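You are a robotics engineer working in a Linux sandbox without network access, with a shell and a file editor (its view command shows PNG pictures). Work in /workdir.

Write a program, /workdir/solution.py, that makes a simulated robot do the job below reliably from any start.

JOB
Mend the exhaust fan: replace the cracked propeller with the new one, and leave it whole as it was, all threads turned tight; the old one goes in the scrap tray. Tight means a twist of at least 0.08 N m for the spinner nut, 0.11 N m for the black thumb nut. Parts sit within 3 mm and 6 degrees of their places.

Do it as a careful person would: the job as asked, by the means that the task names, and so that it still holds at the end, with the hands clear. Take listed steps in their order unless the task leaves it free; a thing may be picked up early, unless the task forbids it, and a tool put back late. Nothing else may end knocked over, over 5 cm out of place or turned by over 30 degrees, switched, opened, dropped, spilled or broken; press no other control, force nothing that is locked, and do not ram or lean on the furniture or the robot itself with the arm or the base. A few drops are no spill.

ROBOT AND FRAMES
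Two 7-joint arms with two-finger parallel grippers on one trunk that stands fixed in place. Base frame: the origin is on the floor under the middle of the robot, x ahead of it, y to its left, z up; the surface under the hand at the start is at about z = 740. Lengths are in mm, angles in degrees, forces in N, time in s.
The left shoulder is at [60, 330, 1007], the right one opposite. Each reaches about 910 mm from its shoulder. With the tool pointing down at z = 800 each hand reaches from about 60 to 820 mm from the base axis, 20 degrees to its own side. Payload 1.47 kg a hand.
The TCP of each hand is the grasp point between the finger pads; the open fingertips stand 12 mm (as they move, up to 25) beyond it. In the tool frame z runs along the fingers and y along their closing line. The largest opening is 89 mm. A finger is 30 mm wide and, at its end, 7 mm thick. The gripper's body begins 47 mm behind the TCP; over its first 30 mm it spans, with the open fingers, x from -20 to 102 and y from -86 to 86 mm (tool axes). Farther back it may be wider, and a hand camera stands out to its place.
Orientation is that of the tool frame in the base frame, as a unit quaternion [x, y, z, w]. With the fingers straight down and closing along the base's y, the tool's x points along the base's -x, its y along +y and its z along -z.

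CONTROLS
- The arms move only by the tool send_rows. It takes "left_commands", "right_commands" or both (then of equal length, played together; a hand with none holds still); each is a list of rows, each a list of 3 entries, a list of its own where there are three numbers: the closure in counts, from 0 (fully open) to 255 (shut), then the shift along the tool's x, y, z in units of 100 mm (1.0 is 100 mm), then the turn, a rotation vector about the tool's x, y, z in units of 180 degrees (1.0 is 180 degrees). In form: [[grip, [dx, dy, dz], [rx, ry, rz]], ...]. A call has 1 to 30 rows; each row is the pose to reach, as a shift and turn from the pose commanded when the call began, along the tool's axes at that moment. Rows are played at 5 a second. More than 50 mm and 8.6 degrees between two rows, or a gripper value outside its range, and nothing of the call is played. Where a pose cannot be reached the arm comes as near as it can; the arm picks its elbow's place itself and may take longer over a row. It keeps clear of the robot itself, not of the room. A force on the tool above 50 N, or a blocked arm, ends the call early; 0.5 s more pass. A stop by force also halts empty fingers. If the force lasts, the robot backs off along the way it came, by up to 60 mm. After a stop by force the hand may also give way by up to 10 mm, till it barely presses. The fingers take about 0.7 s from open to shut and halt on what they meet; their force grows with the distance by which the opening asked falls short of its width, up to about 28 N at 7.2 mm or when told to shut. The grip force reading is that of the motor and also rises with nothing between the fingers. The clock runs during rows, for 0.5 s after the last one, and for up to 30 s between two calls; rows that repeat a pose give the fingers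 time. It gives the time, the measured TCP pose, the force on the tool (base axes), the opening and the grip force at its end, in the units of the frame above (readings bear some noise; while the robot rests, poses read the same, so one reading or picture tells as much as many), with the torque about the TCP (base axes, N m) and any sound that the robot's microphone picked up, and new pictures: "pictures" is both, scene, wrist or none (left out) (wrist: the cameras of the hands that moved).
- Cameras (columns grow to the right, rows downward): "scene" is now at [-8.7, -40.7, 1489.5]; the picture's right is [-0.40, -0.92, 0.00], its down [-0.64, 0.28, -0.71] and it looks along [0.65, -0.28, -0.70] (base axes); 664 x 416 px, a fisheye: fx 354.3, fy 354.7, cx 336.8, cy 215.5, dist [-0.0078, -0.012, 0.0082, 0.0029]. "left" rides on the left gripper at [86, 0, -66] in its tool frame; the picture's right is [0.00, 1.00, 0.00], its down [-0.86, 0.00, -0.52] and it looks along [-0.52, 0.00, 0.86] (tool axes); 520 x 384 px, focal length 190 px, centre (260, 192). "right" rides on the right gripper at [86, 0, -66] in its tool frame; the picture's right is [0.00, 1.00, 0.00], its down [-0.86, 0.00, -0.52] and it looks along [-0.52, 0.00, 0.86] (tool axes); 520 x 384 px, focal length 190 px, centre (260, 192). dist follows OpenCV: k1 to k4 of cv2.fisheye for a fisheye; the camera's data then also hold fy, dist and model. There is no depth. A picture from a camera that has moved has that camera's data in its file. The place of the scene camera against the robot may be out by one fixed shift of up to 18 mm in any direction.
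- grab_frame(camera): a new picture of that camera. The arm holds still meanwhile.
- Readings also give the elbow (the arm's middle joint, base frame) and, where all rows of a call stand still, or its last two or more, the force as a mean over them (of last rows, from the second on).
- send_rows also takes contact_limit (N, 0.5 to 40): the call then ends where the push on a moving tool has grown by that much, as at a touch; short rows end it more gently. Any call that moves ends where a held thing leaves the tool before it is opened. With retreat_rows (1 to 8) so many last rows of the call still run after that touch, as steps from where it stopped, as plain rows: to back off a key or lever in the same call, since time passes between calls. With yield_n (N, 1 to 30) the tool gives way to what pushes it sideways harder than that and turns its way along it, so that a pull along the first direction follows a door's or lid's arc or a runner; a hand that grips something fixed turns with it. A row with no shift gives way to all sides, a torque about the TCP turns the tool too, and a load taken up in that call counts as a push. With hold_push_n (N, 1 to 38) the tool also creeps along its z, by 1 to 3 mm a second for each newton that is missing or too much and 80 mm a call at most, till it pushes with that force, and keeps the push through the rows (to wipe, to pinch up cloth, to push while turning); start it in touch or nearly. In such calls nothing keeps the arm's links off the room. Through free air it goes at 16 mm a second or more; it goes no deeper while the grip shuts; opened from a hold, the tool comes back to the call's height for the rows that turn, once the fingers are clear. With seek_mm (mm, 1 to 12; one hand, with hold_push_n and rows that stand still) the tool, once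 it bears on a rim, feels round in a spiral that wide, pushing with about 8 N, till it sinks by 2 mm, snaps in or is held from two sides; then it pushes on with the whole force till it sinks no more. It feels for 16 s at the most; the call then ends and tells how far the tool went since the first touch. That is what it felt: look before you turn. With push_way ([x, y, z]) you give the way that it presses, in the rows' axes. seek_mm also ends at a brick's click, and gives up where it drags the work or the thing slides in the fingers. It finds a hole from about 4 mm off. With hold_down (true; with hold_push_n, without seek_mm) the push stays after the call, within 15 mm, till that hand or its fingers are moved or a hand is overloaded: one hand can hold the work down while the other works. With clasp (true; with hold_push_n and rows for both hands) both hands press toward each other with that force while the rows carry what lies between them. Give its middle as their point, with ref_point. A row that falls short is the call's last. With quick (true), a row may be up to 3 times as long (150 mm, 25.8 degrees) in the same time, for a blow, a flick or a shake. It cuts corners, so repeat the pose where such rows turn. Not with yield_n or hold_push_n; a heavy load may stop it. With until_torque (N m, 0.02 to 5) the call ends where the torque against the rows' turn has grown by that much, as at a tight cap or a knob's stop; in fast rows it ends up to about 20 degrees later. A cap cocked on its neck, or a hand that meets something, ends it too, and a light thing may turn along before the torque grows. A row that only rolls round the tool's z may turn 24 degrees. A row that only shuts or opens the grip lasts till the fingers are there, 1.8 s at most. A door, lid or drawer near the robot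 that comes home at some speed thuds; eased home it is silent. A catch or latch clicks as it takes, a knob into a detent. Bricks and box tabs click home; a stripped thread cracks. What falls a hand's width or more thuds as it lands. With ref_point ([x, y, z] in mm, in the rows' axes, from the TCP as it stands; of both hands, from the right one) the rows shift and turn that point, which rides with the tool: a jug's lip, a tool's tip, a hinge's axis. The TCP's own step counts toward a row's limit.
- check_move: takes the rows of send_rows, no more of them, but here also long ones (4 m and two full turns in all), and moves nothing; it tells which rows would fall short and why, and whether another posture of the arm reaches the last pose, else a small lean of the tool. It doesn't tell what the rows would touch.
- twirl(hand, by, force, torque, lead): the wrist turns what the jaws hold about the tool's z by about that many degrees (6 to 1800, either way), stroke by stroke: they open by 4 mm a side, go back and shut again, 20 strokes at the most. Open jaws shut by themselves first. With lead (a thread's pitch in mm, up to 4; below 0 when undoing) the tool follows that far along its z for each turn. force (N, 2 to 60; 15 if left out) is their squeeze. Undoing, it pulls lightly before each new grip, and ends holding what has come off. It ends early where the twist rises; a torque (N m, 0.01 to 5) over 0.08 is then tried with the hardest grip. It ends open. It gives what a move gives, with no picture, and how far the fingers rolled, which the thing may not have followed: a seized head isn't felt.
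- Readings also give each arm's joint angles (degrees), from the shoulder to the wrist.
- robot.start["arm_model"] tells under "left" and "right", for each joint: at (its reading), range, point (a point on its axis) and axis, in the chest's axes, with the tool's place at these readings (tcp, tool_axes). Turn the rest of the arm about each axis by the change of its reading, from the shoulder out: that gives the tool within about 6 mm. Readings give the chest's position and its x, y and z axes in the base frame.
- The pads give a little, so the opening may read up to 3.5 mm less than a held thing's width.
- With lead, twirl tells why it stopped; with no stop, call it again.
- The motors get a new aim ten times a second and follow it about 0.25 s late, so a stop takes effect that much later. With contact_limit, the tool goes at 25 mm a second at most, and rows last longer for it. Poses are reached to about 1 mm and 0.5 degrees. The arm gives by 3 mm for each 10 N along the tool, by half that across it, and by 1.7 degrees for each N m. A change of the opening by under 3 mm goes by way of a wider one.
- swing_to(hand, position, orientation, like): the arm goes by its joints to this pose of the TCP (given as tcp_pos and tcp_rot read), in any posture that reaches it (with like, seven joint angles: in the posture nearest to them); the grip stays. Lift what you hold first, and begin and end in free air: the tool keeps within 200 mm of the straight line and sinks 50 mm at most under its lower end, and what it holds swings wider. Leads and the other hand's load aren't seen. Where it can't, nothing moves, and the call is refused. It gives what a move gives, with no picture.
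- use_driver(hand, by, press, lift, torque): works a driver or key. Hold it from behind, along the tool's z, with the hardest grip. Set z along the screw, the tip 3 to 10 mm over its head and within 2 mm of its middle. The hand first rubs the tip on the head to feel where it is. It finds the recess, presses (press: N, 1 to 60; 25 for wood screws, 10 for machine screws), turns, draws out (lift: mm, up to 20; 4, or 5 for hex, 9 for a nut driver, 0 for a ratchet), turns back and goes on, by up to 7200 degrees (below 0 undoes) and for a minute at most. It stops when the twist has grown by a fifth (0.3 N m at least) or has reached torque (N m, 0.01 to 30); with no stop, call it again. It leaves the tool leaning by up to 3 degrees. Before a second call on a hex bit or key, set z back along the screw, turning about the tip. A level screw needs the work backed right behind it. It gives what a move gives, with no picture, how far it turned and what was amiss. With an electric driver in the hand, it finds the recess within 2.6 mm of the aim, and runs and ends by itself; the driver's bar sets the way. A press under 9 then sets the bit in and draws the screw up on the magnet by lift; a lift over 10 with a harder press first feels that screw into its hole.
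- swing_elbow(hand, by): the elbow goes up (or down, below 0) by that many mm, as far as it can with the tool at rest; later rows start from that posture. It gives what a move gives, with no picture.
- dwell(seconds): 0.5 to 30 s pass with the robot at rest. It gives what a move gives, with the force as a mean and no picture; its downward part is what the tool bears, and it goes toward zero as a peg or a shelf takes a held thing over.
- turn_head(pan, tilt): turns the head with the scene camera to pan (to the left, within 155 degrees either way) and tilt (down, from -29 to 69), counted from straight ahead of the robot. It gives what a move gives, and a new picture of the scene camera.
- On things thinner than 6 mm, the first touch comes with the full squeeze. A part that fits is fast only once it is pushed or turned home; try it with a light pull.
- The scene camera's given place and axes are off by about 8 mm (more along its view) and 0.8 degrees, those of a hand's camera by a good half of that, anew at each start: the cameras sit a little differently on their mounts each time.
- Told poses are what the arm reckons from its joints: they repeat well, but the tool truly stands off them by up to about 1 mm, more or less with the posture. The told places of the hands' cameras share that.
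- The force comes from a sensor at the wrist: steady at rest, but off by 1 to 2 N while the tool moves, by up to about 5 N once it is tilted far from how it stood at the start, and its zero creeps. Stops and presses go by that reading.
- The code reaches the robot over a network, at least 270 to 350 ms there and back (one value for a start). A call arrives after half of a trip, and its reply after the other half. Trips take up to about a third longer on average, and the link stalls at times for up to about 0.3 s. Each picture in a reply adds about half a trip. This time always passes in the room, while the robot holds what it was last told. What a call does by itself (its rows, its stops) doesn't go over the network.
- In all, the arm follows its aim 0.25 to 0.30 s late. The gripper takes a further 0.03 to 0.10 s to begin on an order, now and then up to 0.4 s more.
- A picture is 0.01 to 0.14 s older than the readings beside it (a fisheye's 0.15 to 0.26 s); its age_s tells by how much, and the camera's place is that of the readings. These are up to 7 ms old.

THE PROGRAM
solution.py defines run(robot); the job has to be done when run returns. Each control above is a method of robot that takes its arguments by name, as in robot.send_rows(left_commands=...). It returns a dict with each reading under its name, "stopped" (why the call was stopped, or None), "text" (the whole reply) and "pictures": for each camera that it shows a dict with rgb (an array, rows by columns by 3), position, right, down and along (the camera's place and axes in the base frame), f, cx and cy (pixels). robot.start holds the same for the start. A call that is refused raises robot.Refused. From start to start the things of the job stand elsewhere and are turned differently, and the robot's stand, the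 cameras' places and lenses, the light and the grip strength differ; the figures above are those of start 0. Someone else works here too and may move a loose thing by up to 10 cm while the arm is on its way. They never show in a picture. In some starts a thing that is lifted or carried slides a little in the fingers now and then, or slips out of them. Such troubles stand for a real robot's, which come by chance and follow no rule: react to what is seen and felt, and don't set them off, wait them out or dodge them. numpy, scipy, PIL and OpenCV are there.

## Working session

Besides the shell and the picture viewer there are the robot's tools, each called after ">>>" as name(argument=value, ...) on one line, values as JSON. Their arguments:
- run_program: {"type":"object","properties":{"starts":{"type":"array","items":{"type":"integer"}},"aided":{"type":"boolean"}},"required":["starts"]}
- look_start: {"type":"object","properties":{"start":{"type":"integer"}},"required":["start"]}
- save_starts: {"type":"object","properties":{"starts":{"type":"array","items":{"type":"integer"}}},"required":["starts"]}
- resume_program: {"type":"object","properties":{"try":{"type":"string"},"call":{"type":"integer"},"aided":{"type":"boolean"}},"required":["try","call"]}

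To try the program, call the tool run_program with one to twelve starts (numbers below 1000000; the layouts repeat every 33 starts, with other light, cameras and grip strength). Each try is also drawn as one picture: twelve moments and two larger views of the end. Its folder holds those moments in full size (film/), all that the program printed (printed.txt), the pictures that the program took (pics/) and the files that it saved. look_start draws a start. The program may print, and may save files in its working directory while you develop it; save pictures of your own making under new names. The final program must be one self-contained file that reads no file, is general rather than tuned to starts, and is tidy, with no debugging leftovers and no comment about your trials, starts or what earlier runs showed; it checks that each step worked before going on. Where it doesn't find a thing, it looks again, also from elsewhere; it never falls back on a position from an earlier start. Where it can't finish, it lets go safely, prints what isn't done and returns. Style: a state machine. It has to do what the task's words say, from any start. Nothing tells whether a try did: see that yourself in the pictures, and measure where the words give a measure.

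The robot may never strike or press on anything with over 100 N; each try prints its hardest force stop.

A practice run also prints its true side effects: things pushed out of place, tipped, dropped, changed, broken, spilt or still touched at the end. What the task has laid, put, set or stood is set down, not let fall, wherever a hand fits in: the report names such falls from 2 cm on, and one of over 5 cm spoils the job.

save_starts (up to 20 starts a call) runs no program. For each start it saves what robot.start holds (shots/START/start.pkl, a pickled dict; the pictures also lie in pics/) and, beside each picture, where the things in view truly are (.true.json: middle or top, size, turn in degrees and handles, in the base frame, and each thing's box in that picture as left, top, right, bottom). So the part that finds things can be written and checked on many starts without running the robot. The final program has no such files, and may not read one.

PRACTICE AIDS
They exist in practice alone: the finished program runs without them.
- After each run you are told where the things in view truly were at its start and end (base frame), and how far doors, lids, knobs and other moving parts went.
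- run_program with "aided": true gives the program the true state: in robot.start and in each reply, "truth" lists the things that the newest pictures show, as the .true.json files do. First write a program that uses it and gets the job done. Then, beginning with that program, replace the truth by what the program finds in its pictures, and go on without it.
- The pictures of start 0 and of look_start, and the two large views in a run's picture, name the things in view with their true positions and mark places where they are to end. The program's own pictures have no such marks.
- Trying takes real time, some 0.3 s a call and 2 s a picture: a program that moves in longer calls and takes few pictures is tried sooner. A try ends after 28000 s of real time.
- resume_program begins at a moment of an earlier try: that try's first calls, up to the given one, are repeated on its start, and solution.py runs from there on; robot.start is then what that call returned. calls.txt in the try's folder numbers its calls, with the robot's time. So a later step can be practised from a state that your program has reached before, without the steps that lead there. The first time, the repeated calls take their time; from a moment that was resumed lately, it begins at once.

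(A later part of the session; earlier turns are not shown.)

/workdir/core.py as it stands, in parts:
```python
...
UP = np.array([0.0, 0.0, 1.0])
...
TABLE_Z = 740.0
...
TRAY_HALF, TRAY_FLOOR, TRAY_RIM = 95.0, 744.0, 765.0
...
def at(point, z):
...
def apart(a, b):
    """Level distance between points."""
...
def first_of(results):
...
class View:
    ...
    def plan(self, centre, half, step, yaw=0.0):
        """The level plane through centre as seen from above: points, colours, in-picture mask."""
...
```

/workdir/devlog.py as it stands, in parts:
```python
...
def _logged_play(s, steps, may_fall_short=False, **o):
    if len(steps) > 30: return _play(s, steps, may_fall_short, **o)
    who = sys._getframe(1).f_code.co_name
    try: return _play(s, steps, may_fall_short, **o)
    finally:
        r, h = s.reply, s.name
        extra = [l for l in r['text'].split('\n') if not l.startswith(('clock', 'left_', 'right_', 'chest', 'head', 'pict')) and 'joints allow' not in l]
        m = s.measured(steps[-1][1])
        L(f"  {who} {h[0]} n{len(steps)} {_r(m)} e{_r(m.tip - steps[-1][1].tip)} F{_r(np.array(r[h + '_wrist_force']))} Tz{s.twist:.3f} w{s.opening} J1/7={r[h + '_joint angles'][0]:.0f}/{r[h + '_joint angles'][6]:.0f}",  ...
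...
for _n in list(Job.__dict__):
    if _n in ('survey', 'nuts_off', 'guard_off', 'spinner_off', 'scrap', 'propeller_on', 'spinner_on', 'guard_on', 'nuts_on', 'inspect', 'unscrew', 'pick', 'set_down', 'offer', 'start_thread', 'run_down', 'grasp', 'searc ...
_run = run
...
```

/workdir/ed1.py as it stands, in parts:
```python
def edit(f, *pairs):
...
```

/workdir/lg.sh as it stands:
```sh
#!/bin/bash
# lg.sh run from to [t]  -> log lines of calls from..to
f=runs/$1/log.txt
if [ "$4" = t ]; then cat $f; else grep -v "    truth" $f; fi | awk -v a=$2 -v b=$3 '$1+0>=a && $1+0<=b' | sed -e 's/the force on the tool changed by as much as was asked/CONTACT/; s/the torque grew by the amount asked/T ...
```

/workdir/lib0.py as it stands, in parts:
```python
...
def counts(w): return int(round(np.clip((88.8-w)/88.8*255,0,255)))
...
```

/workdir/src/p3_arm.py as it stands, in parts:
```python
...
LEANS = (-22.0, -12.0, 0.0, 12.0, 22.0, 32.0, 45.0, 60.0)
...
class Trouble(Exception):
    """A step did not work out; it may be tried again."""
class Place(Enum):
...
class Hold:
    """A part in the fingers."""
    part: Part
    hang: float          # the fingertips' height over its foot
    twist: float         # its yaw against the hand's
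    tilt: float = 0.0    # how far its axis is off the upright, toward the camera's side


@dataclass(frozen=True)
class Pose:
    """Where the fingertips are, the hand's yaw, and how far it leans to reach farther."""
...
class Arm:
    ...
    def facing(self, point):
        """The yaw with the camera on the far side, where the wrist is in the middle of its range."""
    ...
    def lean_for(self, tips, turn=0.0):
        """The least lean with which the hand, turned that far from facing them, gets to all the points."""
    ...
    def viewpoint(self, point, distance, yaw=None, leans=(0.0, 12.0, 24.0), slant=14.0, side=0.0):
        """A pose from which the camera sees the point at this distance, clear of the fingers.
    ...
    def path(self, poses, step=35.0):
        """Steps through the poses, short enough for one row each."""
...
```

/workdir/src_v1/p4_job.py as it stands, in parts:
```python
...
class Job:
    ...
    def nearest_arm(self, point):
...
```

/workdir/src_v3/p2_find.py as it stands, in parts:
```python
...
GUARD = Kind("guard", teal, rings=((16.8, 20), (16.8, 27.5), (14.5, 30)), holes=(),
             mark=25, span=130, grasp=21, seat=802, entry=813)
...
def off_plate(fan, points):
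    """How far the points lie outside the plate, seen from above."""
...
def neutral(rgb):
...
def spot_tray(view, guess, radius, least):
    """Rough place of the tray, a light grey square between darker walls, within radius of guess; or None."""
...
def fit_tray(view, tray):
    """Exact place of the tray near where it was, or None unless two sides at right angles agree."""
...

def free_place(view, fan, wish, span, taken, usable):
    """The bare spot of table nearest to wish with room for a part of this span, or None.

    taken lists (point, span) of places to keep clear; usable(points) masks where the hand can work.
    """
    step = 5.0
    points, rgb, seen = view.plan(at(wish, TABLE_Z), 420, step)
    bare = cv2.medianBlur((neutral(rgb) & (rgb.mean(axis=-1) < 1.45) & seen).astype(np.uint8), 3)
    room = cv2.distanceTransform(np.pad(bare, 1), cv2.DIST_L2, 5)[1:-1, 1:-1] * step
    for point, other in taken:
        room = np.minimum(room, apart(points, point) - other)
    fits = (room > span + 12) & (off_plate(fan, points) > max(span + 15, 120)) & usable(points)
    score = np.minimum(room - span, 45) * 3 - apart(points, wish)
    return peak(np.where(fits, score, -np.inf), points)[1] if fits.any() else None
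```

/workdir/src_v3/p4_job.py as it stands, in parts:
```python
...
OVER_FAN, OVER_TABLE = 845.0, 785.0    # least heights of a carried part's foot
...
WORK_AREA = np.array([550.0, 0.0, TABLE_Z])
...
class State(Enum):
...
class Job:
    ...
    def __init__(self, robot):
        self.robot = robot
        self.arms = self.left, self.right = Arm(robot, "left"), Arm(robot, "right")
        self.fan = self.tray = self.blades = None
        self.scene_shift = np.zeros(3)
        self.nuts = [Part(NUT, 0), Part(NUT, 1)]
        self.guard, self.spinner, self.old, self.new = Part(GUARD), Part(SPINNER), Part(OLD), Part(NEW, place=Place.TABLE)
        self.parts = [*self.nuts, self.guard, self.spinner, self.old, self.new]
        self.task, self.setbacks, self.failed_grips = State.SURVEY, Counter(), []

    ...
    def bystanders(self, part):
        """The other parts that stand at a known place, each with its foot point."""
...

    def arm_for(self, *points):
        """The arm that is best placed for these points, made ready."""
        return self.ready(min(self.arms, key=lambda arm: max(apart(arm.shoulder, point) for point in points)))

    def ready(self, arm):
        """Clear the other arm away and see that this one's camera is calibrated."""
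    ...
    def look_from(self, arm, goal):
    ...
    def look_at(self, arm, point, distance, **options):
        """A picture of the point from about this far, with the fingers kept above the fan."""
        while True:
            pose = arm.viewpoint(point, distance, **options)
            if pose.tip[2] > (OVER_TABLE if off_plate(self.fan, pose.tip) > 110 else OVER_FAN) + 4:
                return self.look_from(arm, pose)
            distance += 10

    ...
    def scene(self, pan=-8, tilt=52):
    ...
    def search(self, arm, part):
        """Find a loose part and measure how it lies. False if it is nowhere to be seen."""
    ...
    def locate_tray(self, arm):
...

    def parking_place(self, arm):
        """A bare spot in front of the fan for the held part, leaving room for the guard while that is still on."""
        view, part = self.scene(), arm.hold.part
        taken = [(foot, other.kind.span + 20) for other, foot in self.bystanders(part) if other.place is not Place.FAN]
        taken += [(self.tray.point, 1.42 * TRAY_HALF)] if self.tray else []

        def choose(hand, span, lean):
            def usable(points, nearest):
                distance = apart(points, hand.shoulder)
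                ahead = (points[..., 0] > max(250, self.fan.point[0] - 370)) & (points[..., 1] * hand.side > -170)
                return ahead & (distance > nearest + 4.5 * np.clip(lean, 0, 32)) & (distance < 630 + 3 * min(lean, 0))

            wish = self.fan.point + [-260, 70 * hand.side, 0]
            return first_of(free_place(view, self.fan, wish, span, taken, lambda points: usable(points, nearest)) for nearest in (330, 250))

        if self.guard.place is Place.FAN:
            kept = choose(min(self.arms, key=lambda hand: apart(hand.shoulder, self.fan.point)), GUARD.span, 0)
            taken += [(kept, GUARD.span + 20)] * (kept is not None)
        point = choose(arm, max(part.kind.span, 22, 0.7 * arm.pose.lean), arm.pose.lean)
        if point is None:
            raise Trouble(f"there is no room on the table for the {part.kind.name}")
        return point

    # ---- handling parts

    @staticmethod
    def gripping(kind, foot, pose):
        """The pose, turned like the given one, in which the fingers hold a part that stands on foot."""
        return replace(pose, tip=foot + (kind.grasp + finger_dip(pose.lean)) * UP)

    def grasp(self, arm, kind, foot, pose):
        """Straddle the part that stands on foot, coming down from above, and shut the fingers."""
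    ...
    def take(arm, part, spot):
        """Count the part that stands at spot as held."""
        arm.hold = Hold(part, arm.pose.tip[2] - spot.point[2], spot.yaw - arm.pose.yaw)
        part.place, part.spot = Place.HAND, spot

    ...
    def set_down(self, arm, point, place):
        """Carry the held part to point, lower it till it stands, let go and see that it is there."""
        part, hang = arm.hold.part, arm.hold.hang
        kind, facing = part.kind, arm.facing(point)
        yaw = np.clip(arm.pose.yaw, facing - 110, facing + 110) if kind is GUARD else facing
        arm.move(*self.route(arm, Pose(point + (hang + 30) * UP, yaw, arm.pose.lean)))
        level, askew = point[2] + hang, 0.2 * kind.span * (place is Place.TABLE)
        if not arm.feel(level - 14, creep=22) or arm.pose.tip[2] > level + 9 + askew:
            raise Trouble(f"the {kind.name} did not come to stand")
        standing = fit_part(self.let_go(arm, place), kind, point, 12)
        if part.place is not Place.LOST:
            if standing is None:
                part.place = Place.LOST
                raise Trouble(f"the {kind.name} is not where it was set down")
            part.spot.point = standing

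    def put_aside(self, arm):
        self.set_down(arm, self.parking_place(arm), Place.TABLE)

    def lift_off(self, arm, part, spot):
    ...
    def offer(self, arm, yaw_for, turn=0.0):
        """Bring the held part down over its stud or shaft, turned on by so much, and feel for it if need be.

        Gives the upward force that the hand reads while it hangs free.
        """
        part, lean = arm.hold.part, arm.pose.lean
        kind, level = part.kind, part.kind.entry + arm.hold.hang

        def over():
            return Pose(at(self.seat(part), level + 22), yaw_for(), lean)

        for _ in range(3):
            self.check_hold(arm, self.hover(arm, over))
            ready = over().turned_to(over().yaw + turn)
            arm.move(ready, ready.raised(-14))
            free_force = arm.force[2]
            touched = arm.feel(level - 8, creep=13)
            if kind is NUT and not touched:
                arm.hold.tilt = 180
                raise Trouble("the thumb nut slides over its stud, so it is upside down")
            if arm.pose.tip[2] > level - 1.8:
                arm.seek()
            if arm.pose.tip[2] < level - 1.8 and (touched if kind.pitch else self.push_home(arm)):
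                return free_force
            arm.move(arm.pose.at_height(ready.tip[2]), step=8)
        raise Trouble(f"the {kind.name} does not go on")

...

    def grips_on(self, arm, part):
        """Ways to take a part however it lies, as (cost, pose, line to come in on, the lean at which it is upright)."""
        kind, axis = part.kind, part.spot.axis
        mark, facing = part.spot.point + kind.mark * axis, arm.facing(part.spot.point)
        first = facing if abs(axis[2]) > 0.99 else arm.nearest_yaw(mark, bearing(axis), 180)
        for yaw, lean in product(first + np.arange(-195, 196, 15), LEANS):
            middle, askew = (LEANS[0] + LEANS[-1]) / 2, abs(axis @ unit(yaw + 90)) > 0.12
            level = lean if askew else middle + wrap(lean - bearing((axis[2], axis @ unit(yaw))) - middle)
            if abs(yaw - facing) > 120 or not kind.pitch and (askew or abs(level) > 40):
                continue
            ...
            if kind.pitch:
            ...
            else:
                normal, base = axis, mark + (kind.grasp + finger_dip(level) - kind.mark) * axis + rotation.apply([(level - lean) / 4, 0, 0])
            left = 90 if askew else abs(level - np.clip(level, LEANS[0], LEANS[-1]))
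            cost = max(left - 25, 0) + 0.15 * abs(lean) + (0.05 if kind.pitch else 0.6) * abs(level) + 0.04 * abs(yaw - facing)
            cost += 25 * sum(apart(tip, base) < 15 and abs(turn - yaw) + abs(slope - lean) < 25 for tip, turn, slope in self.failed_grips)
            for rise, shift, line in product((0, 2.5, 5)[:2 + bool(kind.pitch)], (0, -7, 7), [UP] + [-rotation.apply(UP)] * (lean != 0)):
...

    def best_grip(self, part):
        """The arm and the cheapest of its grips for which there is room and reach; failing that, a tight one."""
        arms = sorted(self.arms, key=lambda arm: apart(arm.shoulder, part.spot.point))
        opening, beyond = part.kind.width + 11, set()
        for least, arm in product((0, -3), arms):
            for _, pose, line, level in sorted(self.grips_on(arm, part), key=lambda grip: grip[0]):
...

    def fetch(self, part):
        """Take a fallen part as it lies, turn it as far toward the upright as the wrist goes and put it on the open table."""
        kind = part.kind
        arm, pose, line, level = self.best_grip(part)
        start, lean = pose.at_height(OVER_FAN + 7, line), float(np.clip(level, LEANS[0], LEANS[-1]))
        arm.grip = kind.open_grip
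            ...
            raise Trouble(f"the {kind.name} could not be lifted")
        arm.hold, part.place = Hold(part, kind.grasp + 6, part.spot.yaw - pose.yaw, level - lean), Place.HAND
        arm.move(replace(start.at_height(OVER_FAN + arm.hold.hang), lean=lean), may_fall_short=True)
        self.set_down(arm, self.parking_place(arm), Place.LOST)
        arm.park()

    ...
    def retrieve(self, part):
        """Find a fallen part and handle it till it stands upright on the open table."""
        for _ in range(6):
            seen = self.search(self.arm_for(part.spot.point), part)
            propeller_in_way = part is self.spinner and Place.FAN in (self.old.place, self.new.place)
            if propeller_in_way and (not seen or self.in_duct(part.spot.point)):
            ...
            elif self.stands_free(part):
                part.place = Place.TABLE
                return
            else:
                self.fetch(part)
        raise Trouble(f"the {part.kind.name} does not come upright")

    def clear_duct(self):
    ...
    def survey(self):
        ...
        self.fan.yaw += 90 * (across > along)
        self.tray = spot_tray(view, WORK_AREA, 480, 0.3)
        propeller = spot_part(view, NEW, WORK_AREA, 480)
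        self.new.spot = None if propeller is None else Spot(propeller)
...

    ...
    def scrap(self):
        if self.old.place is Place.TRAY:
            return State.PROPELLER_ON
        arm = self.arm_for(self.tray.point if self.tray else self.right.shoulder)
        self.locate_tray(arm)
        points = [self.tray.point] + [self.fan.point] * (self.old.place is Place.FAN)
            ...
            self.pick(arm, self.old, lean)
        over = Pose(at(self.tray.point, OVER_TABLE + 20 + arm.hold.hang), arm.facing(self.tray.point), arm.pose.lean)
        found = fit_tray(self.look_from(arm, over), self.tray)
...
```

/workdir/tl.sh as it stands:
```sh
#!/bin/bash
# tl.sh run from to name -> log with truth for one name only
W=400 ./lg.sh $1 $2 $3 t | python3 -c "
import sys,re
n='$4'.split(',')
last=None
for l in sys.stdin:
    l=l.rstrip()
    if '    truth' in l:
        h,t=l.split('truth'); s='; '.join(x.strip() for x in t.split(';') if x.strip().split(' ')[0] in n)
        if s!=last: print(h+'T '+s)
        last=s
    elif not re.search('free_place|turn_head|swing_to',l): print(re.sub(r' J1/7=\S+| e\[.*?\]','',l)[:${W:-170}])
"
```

View /workdir/v/a.png

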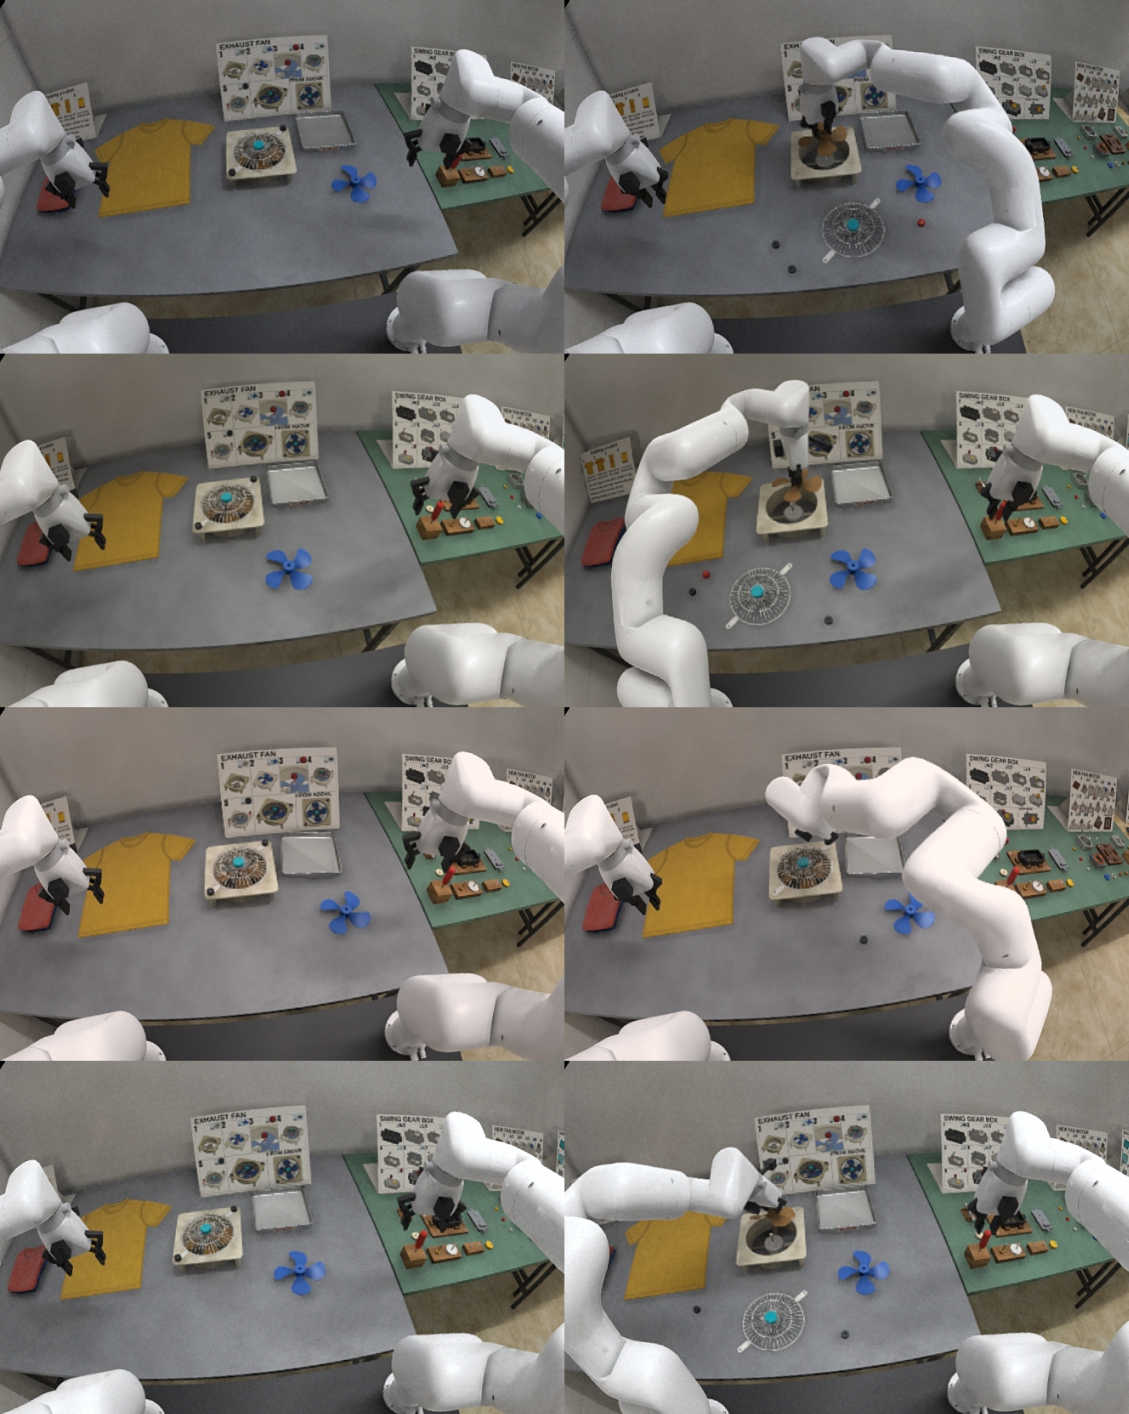

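```bash
cd /workdir && W=150 ./tl.sh 020_start1 162 184 spin | grep -v "SEARCH\|check_move\|BEST\|-> True"; echo; W=150 ./tl.sh 020_start6 34 54 nut | grep -v "SEARCH\|check_move\|BEST\|-> True"; for s in 4 5 8; do echo "== $s"; grep "DROPPED\|TROUBLE\| -> (left\| -> (right" runs/020_start$s/log.txt | grep -v "no room\|left the fingers" | cut -c1-130; done
```

```text
 162  519.3   _dropping_play l n8 <[618.6 132.6 848.5] 262.6 0> F[0.0 -0.5 -0.6] Tz0.010 w0.0
 162  519.3 TROUBLE set_down Trouble('the spinner nut has left the fingers')
 162  519.3 RECOVER
 163  521.2   _dropping_play l n3 <[618.6 132.6 848.5] 262.6 0> F[-0.2 -0.4 -0.5] Tz0.010 w30.7
 163  521.2 RETRIEVE spinner nut
 163  521.2 MEASURE left spinner nut [648.2 90.5 740.0] ()
 164  523.5     T spin 648 91 809 y133.0
 164  523.5   _dropping_play l n7 <[596.1 61.5 852.6] 267.8 0> F[0.3 -0.2 -0.8] Tz-0.000 w30.7
 165  529.3   _dropping_play l n24 <[644.4 91.5 852.7] 96.6 0> F[0.1 0.2 -1.2] Tz0.000 w30.7
 166  531.8     find_part(spinner nut, [648.2 90.5 740.0], 40, ()) -> ([647.88 90.56 801.99] 0.00)
 166  531.8 FETCH spinner nut
 167  531.8    -> (left,<[647.9 90.6 804.0] 157.8 0>,[0.0 0.0 1.0],0.00)
 168  537.3   _dropping_play l n17 <[648.0 90.5 852.2] 157.9 0> F[0.2 0.1 -0.6] Tz-0.000 w33.3
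 169  541.2   _dropping_play l n15 <[647.7 90.4 804.4] 157.9 0> F[0.3 0.1 -0.8] Tz0.010 w32.8
 170  542.9   _dropping_play l n3 <[647.9 90.5 804.7] 157.9 0> F[0.5 0.6 -0.4] Tz-0.010 w22.7
 171  544.3   _dropping_play l n12 <[647.2 90.7 804.8] 157.9 0> F[-1.7 0.9 -0.4] Tz0.000 w22.7 ["row 3: CONTACT
 172  546.1   _dropping_play l n3 <[648.0 90.4 804.5] 157.9 0> F[0.2 -0.1 -0.8] Tz-0.010 w33.9
 173  548.6   _dropping_play l n8 <[647.8 90.8 852.5] 157.9 0> F[0.2 -0.3 -0.9] Tz-0.000 w33.9
 173  548.6 TROUBLE fetch Trouble('the spinner nut could not be lifted')
 173  548.6 RECOVER
 174  550.3   _dropping_play l n3 <[647.8 91.0 852.2] 157.9 0> F[0.3 -0.5 -1.0] Tz-0.010 w44.8
 174  550.3 RETRIEVE spinner nut
 174  550.3 MEASURE left spinner nut [647.9 90.6 802.0] ()
 175  554.8     T spin 647 91 809 y134.0
 175  554.8   _dropping_play l n18 <[553.5 61.6 863.7] 267.6 0> F[0.7 0.1 -1.1] Tz-0.000 w44.8
 176  560.7   _dropping_play l n24 <[599.3 94.0 863.8] 94.9 0> F[-0.1 -0.2 -0.9] Tz-0.010 w44.8
 177  563.1     find_part(spinner nut, [647.9 90.6 802.0], 40, ()) -> ([646.50 90.81 802.97] 0.00)
 177  563.1 FETCH spinner nut
 178  563.1    -> (left,<[646.5 90.8 805.0] 127.8 0>,[0.0 0.0 1.0],0.00)
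 179  568.1   _dropping_play l n13 <[646.2 90.9 851.5] 127.9 0> F[0.2 0.2 -1.0] Tz0.000 w33.9
 180  572.0   _dropping_play l n15 <[646.1 91.0 804.7] 127.9 0> F[0.1 -0.3 -0.6] Tz-0.000 w33.9
 181  573.6   _dropping_play l n3 <[646.1 91.0 804.8] 127.9 0> F[0.2 0.0 -0.8] Tz0.010 w22.7
 182  576.9   _dropping_play l n12 <[646.5 91.5 852.0] 127.9 0> F[0.2 0.1 -1.4] Tz-0.010 w22.7
 183  578.4   _dropping_play l n3 <[646.5 91.3 853.8] 127.9 0> F[-0.1 -0.2 -0.6] Tz-0.000 w22.7
 184  579.8     T spin 647 92 858 y133.0
 184  579.8 SET_DOWN left [458.2 365.5 740.0] Place.LOST

  34  115.0   _dropping_play l n3 <[494.5 247.5 846.2] 270.8 0> F[-0.1 -0.1 -0.1] Tz-0.000 w30.7
  34  115.0 RETRIEVE thumb nut0
  34  115.0 MEASURE left thumb nut0 [513.3 225.4 740.0] ([685.1 53.2 804.0])
  35  117.0     T nut 514 226 815 y128.0; nut 686 54 810 y-90.0
  35  117.0   _dropping_play l n6 <[488.4 277.5 850.0] 277.0 0> F[0.0 -0.3 -0.2] Tz0.000 w30.7
  36  120.0   _dropping_play l n10 <[388.3 177.2 849.9] 277.0 0> F[0.1 0.0 -0.1] Tz0.000 w30.7
  36  120.0     find_part(thumb nut, [513.3 225.4 740.0], 40, ([685.1 53.2 804.0])) -> None
  36  120.0     find_part(thumb nut, [513.3 225.4 740.0], 150, ([685.1 53.2 804.0])) -> None
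  37  123.7   _dropping_play l n8 <[393.7 271.9 853.8] 277.0 0> F[-0.1 -0.3 -0.3] Tz0.010 w30.7
  37  123.7     find_part(thumb nut, [513.3 225.4 740.0], 40, ([685.1 53.2 804.0])) -> None
  37  123.7     find_part(thumb nut, [513.3 225.4 740.0], 40, ([685.1 53.2 804.0])) -> ([514.20 225.76 807.48] 0.00)
  37  123.7 FETCH thumb nut0
  38  123.7    -> (left,<[514.2 225.8 809.5] 167.1 0>,[0.0 0.0 1.0],0.00)
  39  128.8   _dropping_play l n17 <[514.9 225.2 852.0] 167.1 0> F[0.0 0.2 0.1] Tz0.000 w30.7
  40  132.5   _dropping_play l n14 <[514.1 225.3 809.4] 167.1 0> F[0.0 0.0 0.0] Tz0.000 w30.7
  41  134.1   _dropping_play l n3 <[514.3 225.8 810.0] 167.1 0> F[0.0 -0.1 0.1] Tz0.020 w20.5
  42  135.4   _dropping_play l n11 <[513.7 225.4 810.1] 167.1 0> F[-1.3 -1.0 -0.2] Tz0.010 w20.1 ["row 2: CONTACT
  43  137.0   _dropping_play l n3 <[514.4 225.5 810.3] 167.1 0> F[0.1 -0.1 -0.2] Tz0.010 w31.4
  44  139.4   _dropping_play l n8 <[514.6 225.2 851.9] 167.1 0> F[0.2 -0.3 -0.2] Tz-0.000 w31.4
  44  139.4 TROUBLE fetch Trouble('the thumb nut could not be lifted')
  44  139.4 RECOVER
  45  141.1   _dropping_play l n3 <[514.6 225.2 851.7] 167.1 0> F[0.0 -0.2 0.0] Tz0.010 w42.2
  45  141.1 RETRIEVE thumb nut0
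  45  141.1 MEASURE left thumb nut0 [514.2 225.8 807.5] ([685.1 53.2 804.0])
  46  145.5     T nut 513 226 815 y127.0; nut 686 55 810 y-90.0
  46  145.5   _dropping_play l n18 <[498.6 244.5 868.6] 277.1 0> F[0.0 0.1 -0.2] Tz0.000 w42.2
  47  148.3   _dropping_play l n9 <[422.5 169.6 868.6] 277.1 0> F[0.1 -0.2 -0.2] Tz0.010 w42.2
  47  148.3     find_part(thumb nut, [514.2 225.8 807.5], 40, ([685.1 53.2 804.0])) -> ([512.97 225.60 808.22] 0.00)
  47  148.3 FETCH thumb nut0
  48  148.3    -> (left,<[513.0 225.6 810.2] 137.0 0>,[0.0 0.0 1.0],0.00)
  49  154.4   _dropping_play l n21 <[512.9 224.9 851.7] 136.9 0> F[0.0 0.0 0.2] Tz0.000 w31.4
  50  158.0   _dropping_play l n14 <[513.4 225.7 809.7] 137.1 0> F[0.1 -0.2 -0.2] Tz0.000 w31.4
  51  159.7   _dropping_play l n3 <[513.2 225.4 809.9] 137.1 0> F[-0.2 -0.3 -0.2] Tz-0.010 w20.1
  52  162.7   _dropping_play l n11 <[513.6 225.6 851.8] 137.1 0> F[-0.1 0.0 -0.3] Tz0.000 w20.1
  53  164.2   _dropping_play l n3 <[513.5 225.6 853.1] 137.1 0> F[0.1 0.0 -0.4] Tz0.000 w20.1
  54  165.4     T nut 514 226 857 y126.0; nut 686 55 810 y-90.0
  54  165.4 SET_DOWN left [389.2 369.3 740.0] Place.LOST
== 4
  32  111.6 DROPPED thumb nut [86.0 -86.0 846.5] 0.0
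  40  136.8    -> (left,<[564.1 177.2 810.2] 163.1 0>,[0.0 0.0 1.0],0.00)
  46  153.0 TROUBLE fetch Trouble('the thumb nut could not be lifted')
  51  167.5    -> (left,<[563.6 177.7 810.2] 133.2 0>,[0.0 0.0 1.0],0.00)
 113  368.7 DROPPED thumb nut [-61.5 87.8 850.1] 22.0
 118  381.6    -> (left,<[734.0 5.1 813.1] 154.3 12>,[0.0 0.0 1.0],12.00)
 124  396.1 TROUBLE fetch Trouble('the thumb nut could not be lifted')
 128  404.4    -> (left,<[734.3 4.8 814.0] 139.2 22>,[0.0 0.0 1.0],22.00)
 153  481.2 DROPPED guard [162.3 -44.3 866.0] 0.0
 159  495.9    -> (left,<[491.2 134.3 795.2] 165.0 22>,[0.0 0.0 1.0],-3.23)
 200  627.4 DROPPED spinner nut [0.0 0.0 810.8] 0.0
 206  642.8    -> (left,<[648.2 91.3 804.6] 157.9 0>,[0.0 0.0 1.0],0.00)
 246  755.1 DROPPED new propeller [243.4 222.8 825.5] 12.0
 274  828.4 DROPPED spinner nut [71.4 -99.1 848.0] 0.0
 280  842.5    -> (left,<[569.1 226.8 745.6] 257.8 -22>,[0.0 0.0 1.0],158.00)
 295  894.8    -> (right,<[422.2 -76.7 744.5] 132.0 -12>,[0.0 0.0 1.0],78.00)
== 5
  82  279.9 DROPPED thumb nut [-86.0 86.0 850.1] 22.0
  87  292.7    -> (left,<[735.1 3.7 812.2] 154.2 12>,[0.0 0.0 1.0],12.00)
  93  306.3 TROUBLE fetch Trouble('the thumb nut could not be lifted')
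  97  314.6    -> (left,<[749.2 7.7 807.7] 180.0 22>,[0.0 0.0 1.0],22.00)
 115  369.0    -> (right,<[340.2 -43.3 744.5] 216.0 -12>,[0.0 0.0 1.0],78.00)
 137  435.8 DROPPED guard [220.9 -57.1 866.0] 0.0
 142  447.8    -> (left,<[434.0 145.1 761.0] 153.7 0>,[0.0 0.0 1.0],0.00)
 197  622.3 DROPPED cracked propeller [0.0 0.0 865.5] 12.0
 204  639.5    -> (left,<[648.6 89.8 785.0] 157.8 0>,[0.0 0.0 1.0],0.00)
 241  745.4 DROPPED new propeller [94.0 150.3 865.5] 12.0
 246  756.9    -> (right,<[551.9 -82.5 758.0] 206.7 0>,[0.0 0.0 1.0],0.00)
 252  774.7 TROUBLE fetch Trouble('the new propeller could not be lifted')
 256  781.5    -> (right,<[547.4 -88.3 758.0] 176.4 0>,[0.0 0.0 1.0],0.00)
 294  884.4 DROPPED spinner nut [132.4 -117.2 848.0] 0.0
 299  896.2    -> (left,<[498.9 219.6 742.0] 165.9 0>,[0.0 0.0 1.0],0.00)
 357 1079.7 DROPPED guard [261.2 -30.3 866.0] 0.0
== 8
  32  110.6 DROPPED thumb nut [133.9 -41.9 846.5] 0.0
  38  127.7    -> (left,<[472.1 90.2 744.5] 179.8 12>,[0.0 0.0 1.0],12.00)
 139  453.0 DROPPED cracked propeller [-24.4 67.8 863.0] 0.0
 144  464.4    -> (right,<[618.8 9.6 800.9] 282.0 -22>,[0.0 0.0 1.0],6.00)
 181  562.4 DROPPED new propeller [115.4 136.9 863.0] 0.0
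 186  574.2    -> (right,<[486.5 -105.0 758.0] 207.8 0>,[0.0 0.0 1.0],0.00)
 224  671.7 DROPPED spinner nut [71.4 -105.5 848.0] 0.0
 231  686.2    -> (left,<[526.7 159.9 745.6] 264.2 -22>,[0.0 0.4 0.9],-22.00)
 290  867.2 DROPPED guard [46.3 -12.5 866.0] 0.0
 295  880.4    -> (left,<[537.2 65.1 823.9] 150.9 0>,[0.0 0.0 1.0],0.00)
 332  978.4 DROPPED thumb nut [141.0 -34.3 846.5] 0.0
 348 1046.3    -> (left,<[480.5 109.3 745.6] 186.0 22>,[-0.4 -0.0 0.9],22.00)
 363 1094.7    -> (right,<[253.3 -75.0 744.5] 324.0 -12>,[0.0 0.0 1.0],78.00)
```

```bash
cd /workdir && python3 - <<'E'
from ed1 import edit
edit('src/p2_find.py',
(("def free_place(", "    room = cv2.distanceTransform"),
'''def free_place(views, fan, wish, span, taken, usable):
    """The bare spot of table nearest to wish with room for a part of this span, or None.

    Where a white arm hides the table in one view, the next one counts. taken lists (point, span)
    of places to keep clear; usable(points) masks where the hand can work.
    """
    step, bare, hidden = 5.0, False, True
    for view in views:
        points, rgb, seen = view.plan(at(wish, TABLE_Z), 420, step)
        bright = rgb.mean(axis=-1) > 1.45
        bare, hidden = bare | hidden & seen & neutral(rgb) & ~bright, hidden & bright
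    bare = cv2.medianBlur(bare.astype(np.uint8), 3)
'''))
edit('src/p3_arm.py',
('''    twist: float         # its yaw against the hand's
    tilt: float = 0.0    # how far its axis is off the upright, toward the camera's side
''','''    twist: float         # its yaw against the hand's
    lean: float          # the hand's lean for setting it down
    tilt: float = 0.0    # how far its axis is then off the upright, toward the camera's side
'''))
edit('src/p4_job.py',
("self.fan = self.tray = self.blades = None", "self.fan = self.tray = self.blades = self.overview = None"),
('''        """A picture of the point from about this far, with the fingers kept above the fan."""
        while True:
            pose = arm.viewpoint(point, distance, **options)
            if pose.tip[2] > (OVER_TABLE if off_plate(self.fan, pose.tip) > 110 else OVER_FAN) + 4:
''','''        """A picture of the point from about this far, with the fingers and what they hold kept above the fan."""
        while True:
            pose = arm.viewpoint(point, distance, **options)
            if pose.tip[2] > (OVER_TABLE if off_plate(self.fan, pose.tip) > 110 else OVER_FAN) + (arm.hold.hang + 20 if arm.hold else 4):
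'''),
(("    def parking_place(", "    # ---- handling parts"),
'''    def parking_place(self, arm):
        """A bare spot in front of the fan for the held part, if possible leaving room for a guard that is still on."""
        views, hold = [self.scene(), self.overview], arm.hold
        taken = [(foot, other.kind.span + 20) for other, foot in self.bystanders(hold.part) if other.place is not Place.FAN]
        taken += [(self.tray.point, 1.42 * TRAY_HALF)] if self.tray else []

        def choose(hand, span, lean, avoid):
            def usable(points, nearest):
                distance = apart(points, hand.shoulder)
                ahead = (points[..., 0] > max(250, self.fan.point[0] - 370)) & (points[..., 1] * hand.side > -170)
                return ahead & (distance > nearest + 4.5 * np.clip(lean, 0, 32)) & (distance < 630 + 3 * min(lean, 0))

            wish = self.fan.point + [-260, 70 * hand.side, 0]
            return first_of(free_place(views, self.fan, wish, span, avoid, lambda points: usable(points, nearest)) for nearest in (330, 250))

        kept = choose(self.nearest_arm(self.fan.point), GUARD.span, 0, taken) if self.guard.place is Place.FAN else None
        lists = [taken + [(kept, GUARD.span + 20)]] * (kept is not None) + [taken]
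        point = first_of(choose(arm, max(hold.part.kind.span, 22, 0.7 * hold.lean), hold.lean, avoid) for avoid in lists)
        if point is None:
            raise Trouble(f"there is no room on the table for the {hold.part.kind.name}")
        return point

'''),
('''    def arm_for(self, *points):
        """The arm that is best placed for these points, made ready."""
        return self.ready(min(self.arms, key=lambda arm: max(apart(arm.shoulder, point) for point in points)))
''','''    def nearest_arm(self, *points):
        return min(self.arms, key=lambda arm: max(apart(arm.shoulder, point) for point in points))

    def arm_for(self, *points):
        """The arm that is best placed for these points, made ready."""
        return self.ready(self.nearest_arm(*points))
'''),
("spot.yaw - arm.pose.yaw)\n        part.place", "spot.yaw - arm.pose.yaw, arm.pose.lean)\n        part.place"),
("(hang + 30) * UP, yaw, arm.pose.lean)))", "(hang + 30) * UP, yaw, arm.hold.lean)))"),
("        level, askew = point[2] + hang, 0.2 * kind.span * (place is Place.TABLE)\n",
 "        level = point[2] + hang\n        askew = kind.span * (0.2 * (place is not Place.TRAY) + min(abs(math.radians(arm.hold.tilt)), 1))\n"),
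('''    def put_aside(self, arm):
        self.set_down(arm, self.parking_place(arm), Place.TABLE)
''','''    def put_aside(self, arm, place=Place.TABLE):
        """Put the held part out of the way: the cracked propeller in the tray, any other on the table."""
        if arm.hold.part is self.old:
            self.discard(arm)
        else:
            self.set_down(arm, self.parking_place(arm), place)

    def discard(self, arm):
        """Set the held propeller down in the tray, wherever that is now, and see that it lies there."""
        over = Pose(at(self.tray.point, OVER_TABLE + 20 + arm.hold.hang), arm.facing(self.tray.point), arm.hold.lean)
        found = fit_tray(self.look_from(arm, over), self.tray)
        if found:
            self.tray = found
        else:
            self.locate_tray(arm)
        self.set_down(arm, self.tray.point, Place.TRAY)
        self.locate_tray(arm)
        if apart(self.old.spot.point, self.tray.point) > 30:
            self.old.place = Place.LOST
            raise Trouble("the cracked propeller does not show in the tray")
'''),
("part, lean = arm.hold.part, arm.pose.lean\n        kind, level", "part, lean = arm.hold.part, arm.hold.lean\n        kind, level"),
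("    def grips_on(self, arm, part):\n", '''    def lean_range(self, arm, part):
        """The leans with which the arm can put this part aside."""
        return arm.lean_for([at(self.tray.point, OVER_FAN + 25)]) if part is self.old else LEANS[0], LEANS[-1]

    def grips_on(self, arm, part):
'''),
("        first = facing if abs(axis[2])", "        leans = self.lean_range(arm, part)\n        first = facing if abs(axis[2])"),
('''            left = 90 if askew else abs(level - np.clip(level, LEANS[0], LEANS[-1]))
            cost = max(left - 25, 0) + 0.15 * abs(lean) + (0.05 if kind.pitch else 0.6) * abs(level) + 0.04 * abs(yaw - facing)
''','''            left = 90 if askew else abs(level - np.clip(level, *leans))
            cost = max(left - 25, 0) + 0.05 * abs(level) if kind.pitch else 2 * left + 0.6 * abs(level)
            cost += 0.15 * abs(lean) + 0.04 * abs(yaw - facing)
'''),
("        arms = sorted(self.arms, key=lambda arm: apart(arm.shoulder, part.spot.point))\n",
 "        arms = sorted(self.arms, key=lambda arm: apart(arm.shoulder, part.spot.point))\n        arms = [self.nearest_arm(self.tray.point)] if part is self.old else arms\n"),
('as the wrist goes and put it on the open table."""', 'as the wrist goes and put it aside."""'),
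("float(np.clip(level, LEANS[0], LEANS[-1]))", "float(np.clip(level, *self.lean_range(arm, part)))"),
("part.spot.yaw - pose.yaw, level - lean)", "part.spot.yaw - pose.yaw, lean, level - lean)"),
("        self.set_down(arm, self.parking_place(arm), Place.LOST)\n", "        self.put_aside(arm, Place.LOST)\n"),
('''        """Find a fallen part and handle it till it stands upright on the open table."""
        for _ in range(6):
            seen = self.search(self.arm_for(part.spot.point), part)
''','''        """Find a fallen part and handle it till it stands upright on the open table, or lies in the tray."""
        for _ in range(6):
            seen = self.search(self.arm_for(self.tray.point if part is self.old else part.spot.point), part)
'''),
('''                part.place = Place.TABLE
                return
            else:
                self.fetch(part)
''','''                part.place = Place.TABLE
            else:
                self.fetch(part)
            if part.place is not Place.LOST:
                return
'''),
("        self.tray = spot_tray(view, WORK_AREA, 480, 0.3)\n", "        self.overview, self.tray = view, spot_tray(view, WORK_AREA, 480, 0.3)\n"),
(("        over = Pose(at(self.tray.point, OVER_TABLE + 20 + arm.hold.hang), arm.facing(self.tray.point), arm.pose.lean)", "        return State.PROPELLER_ON\n\n    def propeller_on"), "        self.discard(arm)\n"),
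)
E
sed -i 's/who = sys._getframe(1).f_code.co_name\n    try: return _play/X/' devlog.py
python3 - <<'E'
import sys; sys.path.insert(0,'/workdir')
from ed1 import edit
edit('/workdir/devlog.py',("    who = sys._getframe(1).f_code.co_name\n    try: return _play","    who = sys._getframe(1).f_code.co_name\n    if who == '_dropping_play': who = sys._getframe(2).f_code.co_name\n    try: return _play"),("'clear_duct', 'recover'","'clear_duct', 'discard', 'recover'"))
E
cd /workdir && python3 build.py devlog.py ex11.py && python3 -c "import solution" && rm -f log.txt; grep -n "def scrap" -A16 src/p4_job.py; W=150 ./tl.sh 020_start20 121 136 spin | grep -v "SEARCH\|check_move\|BEST\|-> True" | cut -c1-140
```

```text
680:    def scrap(self):
681-        if self.old.place is Place.TRAY:
682-            return State.PROPELLER_ON
683-        arm = self.arm_for(self.tray.point if self.tray else self.right.shoulder)
684-        self.locate_tray(arm)
685-        points = [self.tray.point] + [self.fan.point] * (self.old.place is Place.FAN)
686-        lean = arm.lean_for([at(point, OVER_FAN + 25) for point in points])
687-        if self.old.place is Place.FAN:
688-            self.take_off(arm, self.old, lean, lambda: arm.facing(self.fan.point))
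689-        else:
690-            self.pick(arm, self.old, lean)
691-        self.discard(arm)
692-        return State.PROPELLER_ON
693-
694-    def propeller_on(self):
695-        def yaw_for():
696-            return arm.nearest_yaw(self.fan.point, self.fan.yaw + self.blades - arm.hold.twist, 90)
 121  385.0   _dropping_play l n10 <[540.8 221.3 848.6] 262.6 0> F[-0.1 0.1 -0.2] Tz0.030 w0.0
 121  385.0 TROUBLE set_down Trouble('the spinner nut has left the fingers')
 121  385.0 RECOVER
 122  386.9   _dropping_play l n3 <[540.8 221.3 848.5] 262.6 0> F[-0.1 0.2 -0.1] Tz0.030 w30.8
 122  386.9 RETRIEVE spinner nut
 122  386.9 MEASURE left spinner nut [581.8 165.3 740.0] ()
 123  393.4     T spin 547 167 748 y-48.0 TILT180
 123  393.4   _dropping_play l n28 <[585.4 179.3 852.6] 76.0 0> F[-0.3 0.2 0.1] Tz0.020 w30.8
 124  397.8   _dropping_play l n17 <[567.3 166.1 852.5] 175.9 0> F[-0.1 0.1 0.0] Tz0.020 w30.8
 124  397.8     find_part(spinner nut, [581.8 165.3 740.0], 40, ()) -> None
 124  397.8     find_part(spinner nut, [581.8 165.3 740.0], 150, ()) -> None
 125  400.5   _dropping_play l n7 <[556.3 234.6 853.5] 162.5 0> F[0.0 0.3 0.0] Tz0.020 w30.8
 125  400.5     find_part(spinner nut, [581.8 165.3 740.0], 40, ()) -> None
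 125  400.5     find_part(spinner nut, [581.8 165.3 740.0], 40, ()) -> ([546.59 167.18 756.00] 0.00 ax[-0.00 -0.00 -1.00])
 125  400.5 CLEAR_DUCT
 125  400.5 SCRAP
 126  403.6   _dropping_play l n7 <[485.6 301.0 935.1] 174.4 0> F[0.1 0.3 0.1] Tz0.020 w30.8
 128  411.1   _dropping_play r n25 <[582.2 92.2 932.7] 321.1 0> F[0.3 0.1 -0.1] Tz-0.000 w88.8
 129  415.6   _dropping_play r n17 <[541.4 87.9 898.7] 221.2 20> F[0.2 0.6 0.1] Tz-0.011 w88.8
 130  420.0   _dropping_play r n17 <[550.6 141.5 903.9] 120.9 0> F[0.0 0.2 0.0] Tz0.010 w88.8
 130  420.0     calibrate(([599.0 137.5 802.0] 135.00)) -> ([-2.33 1.28 -10.44 -0.01 0.13 0.21],([598.35 141.31 802.00] 134.79))
 131  424.2   _dropping_play r n15 <[698.4 -95.8 895.3] 200.5 0> F[0.2 0.3 0.2] Tz0.010 w88.8
 131  424.2     spot_tray([721.0 -87.0 744.0], 130, 0.55) -> ([715.00 -105.00 744.00] 0.00)
 131  424.2     fit_tray(([715.0 -105.0 744.0] 0.00)) -> ([721.81 -99.62 744.00] -0.25)
 131  424.2     find_tray([721.0 -87.0 744.0], 130) -> ([721.81 -99.62 744.00] -0.25)
 131  424.2 TAKE_OFF right cracked propeller 12.00 f
 132  428.2   _dropping_play r n14 <[598.7 141.0 849.9] 221.1 12> F[0.2 0.2 0.1] Tz0.010 w42.0
 132  428.2     find_fan(([598.3 141.3 802.0] 134.79)) -> ([598.49 141.59 802.00] 134.80)
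 132  428.2 GRASP right cracked propeller [598.5 141.6 767.0] <[598.5 141.6 850.0] 221.2 12>
 133  429.9   _dropping_play r n3 <[599.0 141.8 849.9] 221.1 12> F[0.3 0.2 -0.1] Tz0.000 w42.0
 134  434.5   _dropping_play r n19 <[598.8 141.8 787.0] 221.1 12> F[0.3 0.6 0.3] Tz-0.001 w42.0
 135  436.2   _dropping_play r n3 <[598.9 142.0 787.3] 221.1 12> F[0.4 0.6 0.1] Tz0.010 w31.2
 136  439.2   _dropping_play r n11 <[598.5 141.6 832.5] 221.1 12> F[0.1 0.2 -0.5] Tz0.010 w31.2
 136  439.2 DROPPED cracked propeller [-11.3 21.9 865.5] 12.0
```

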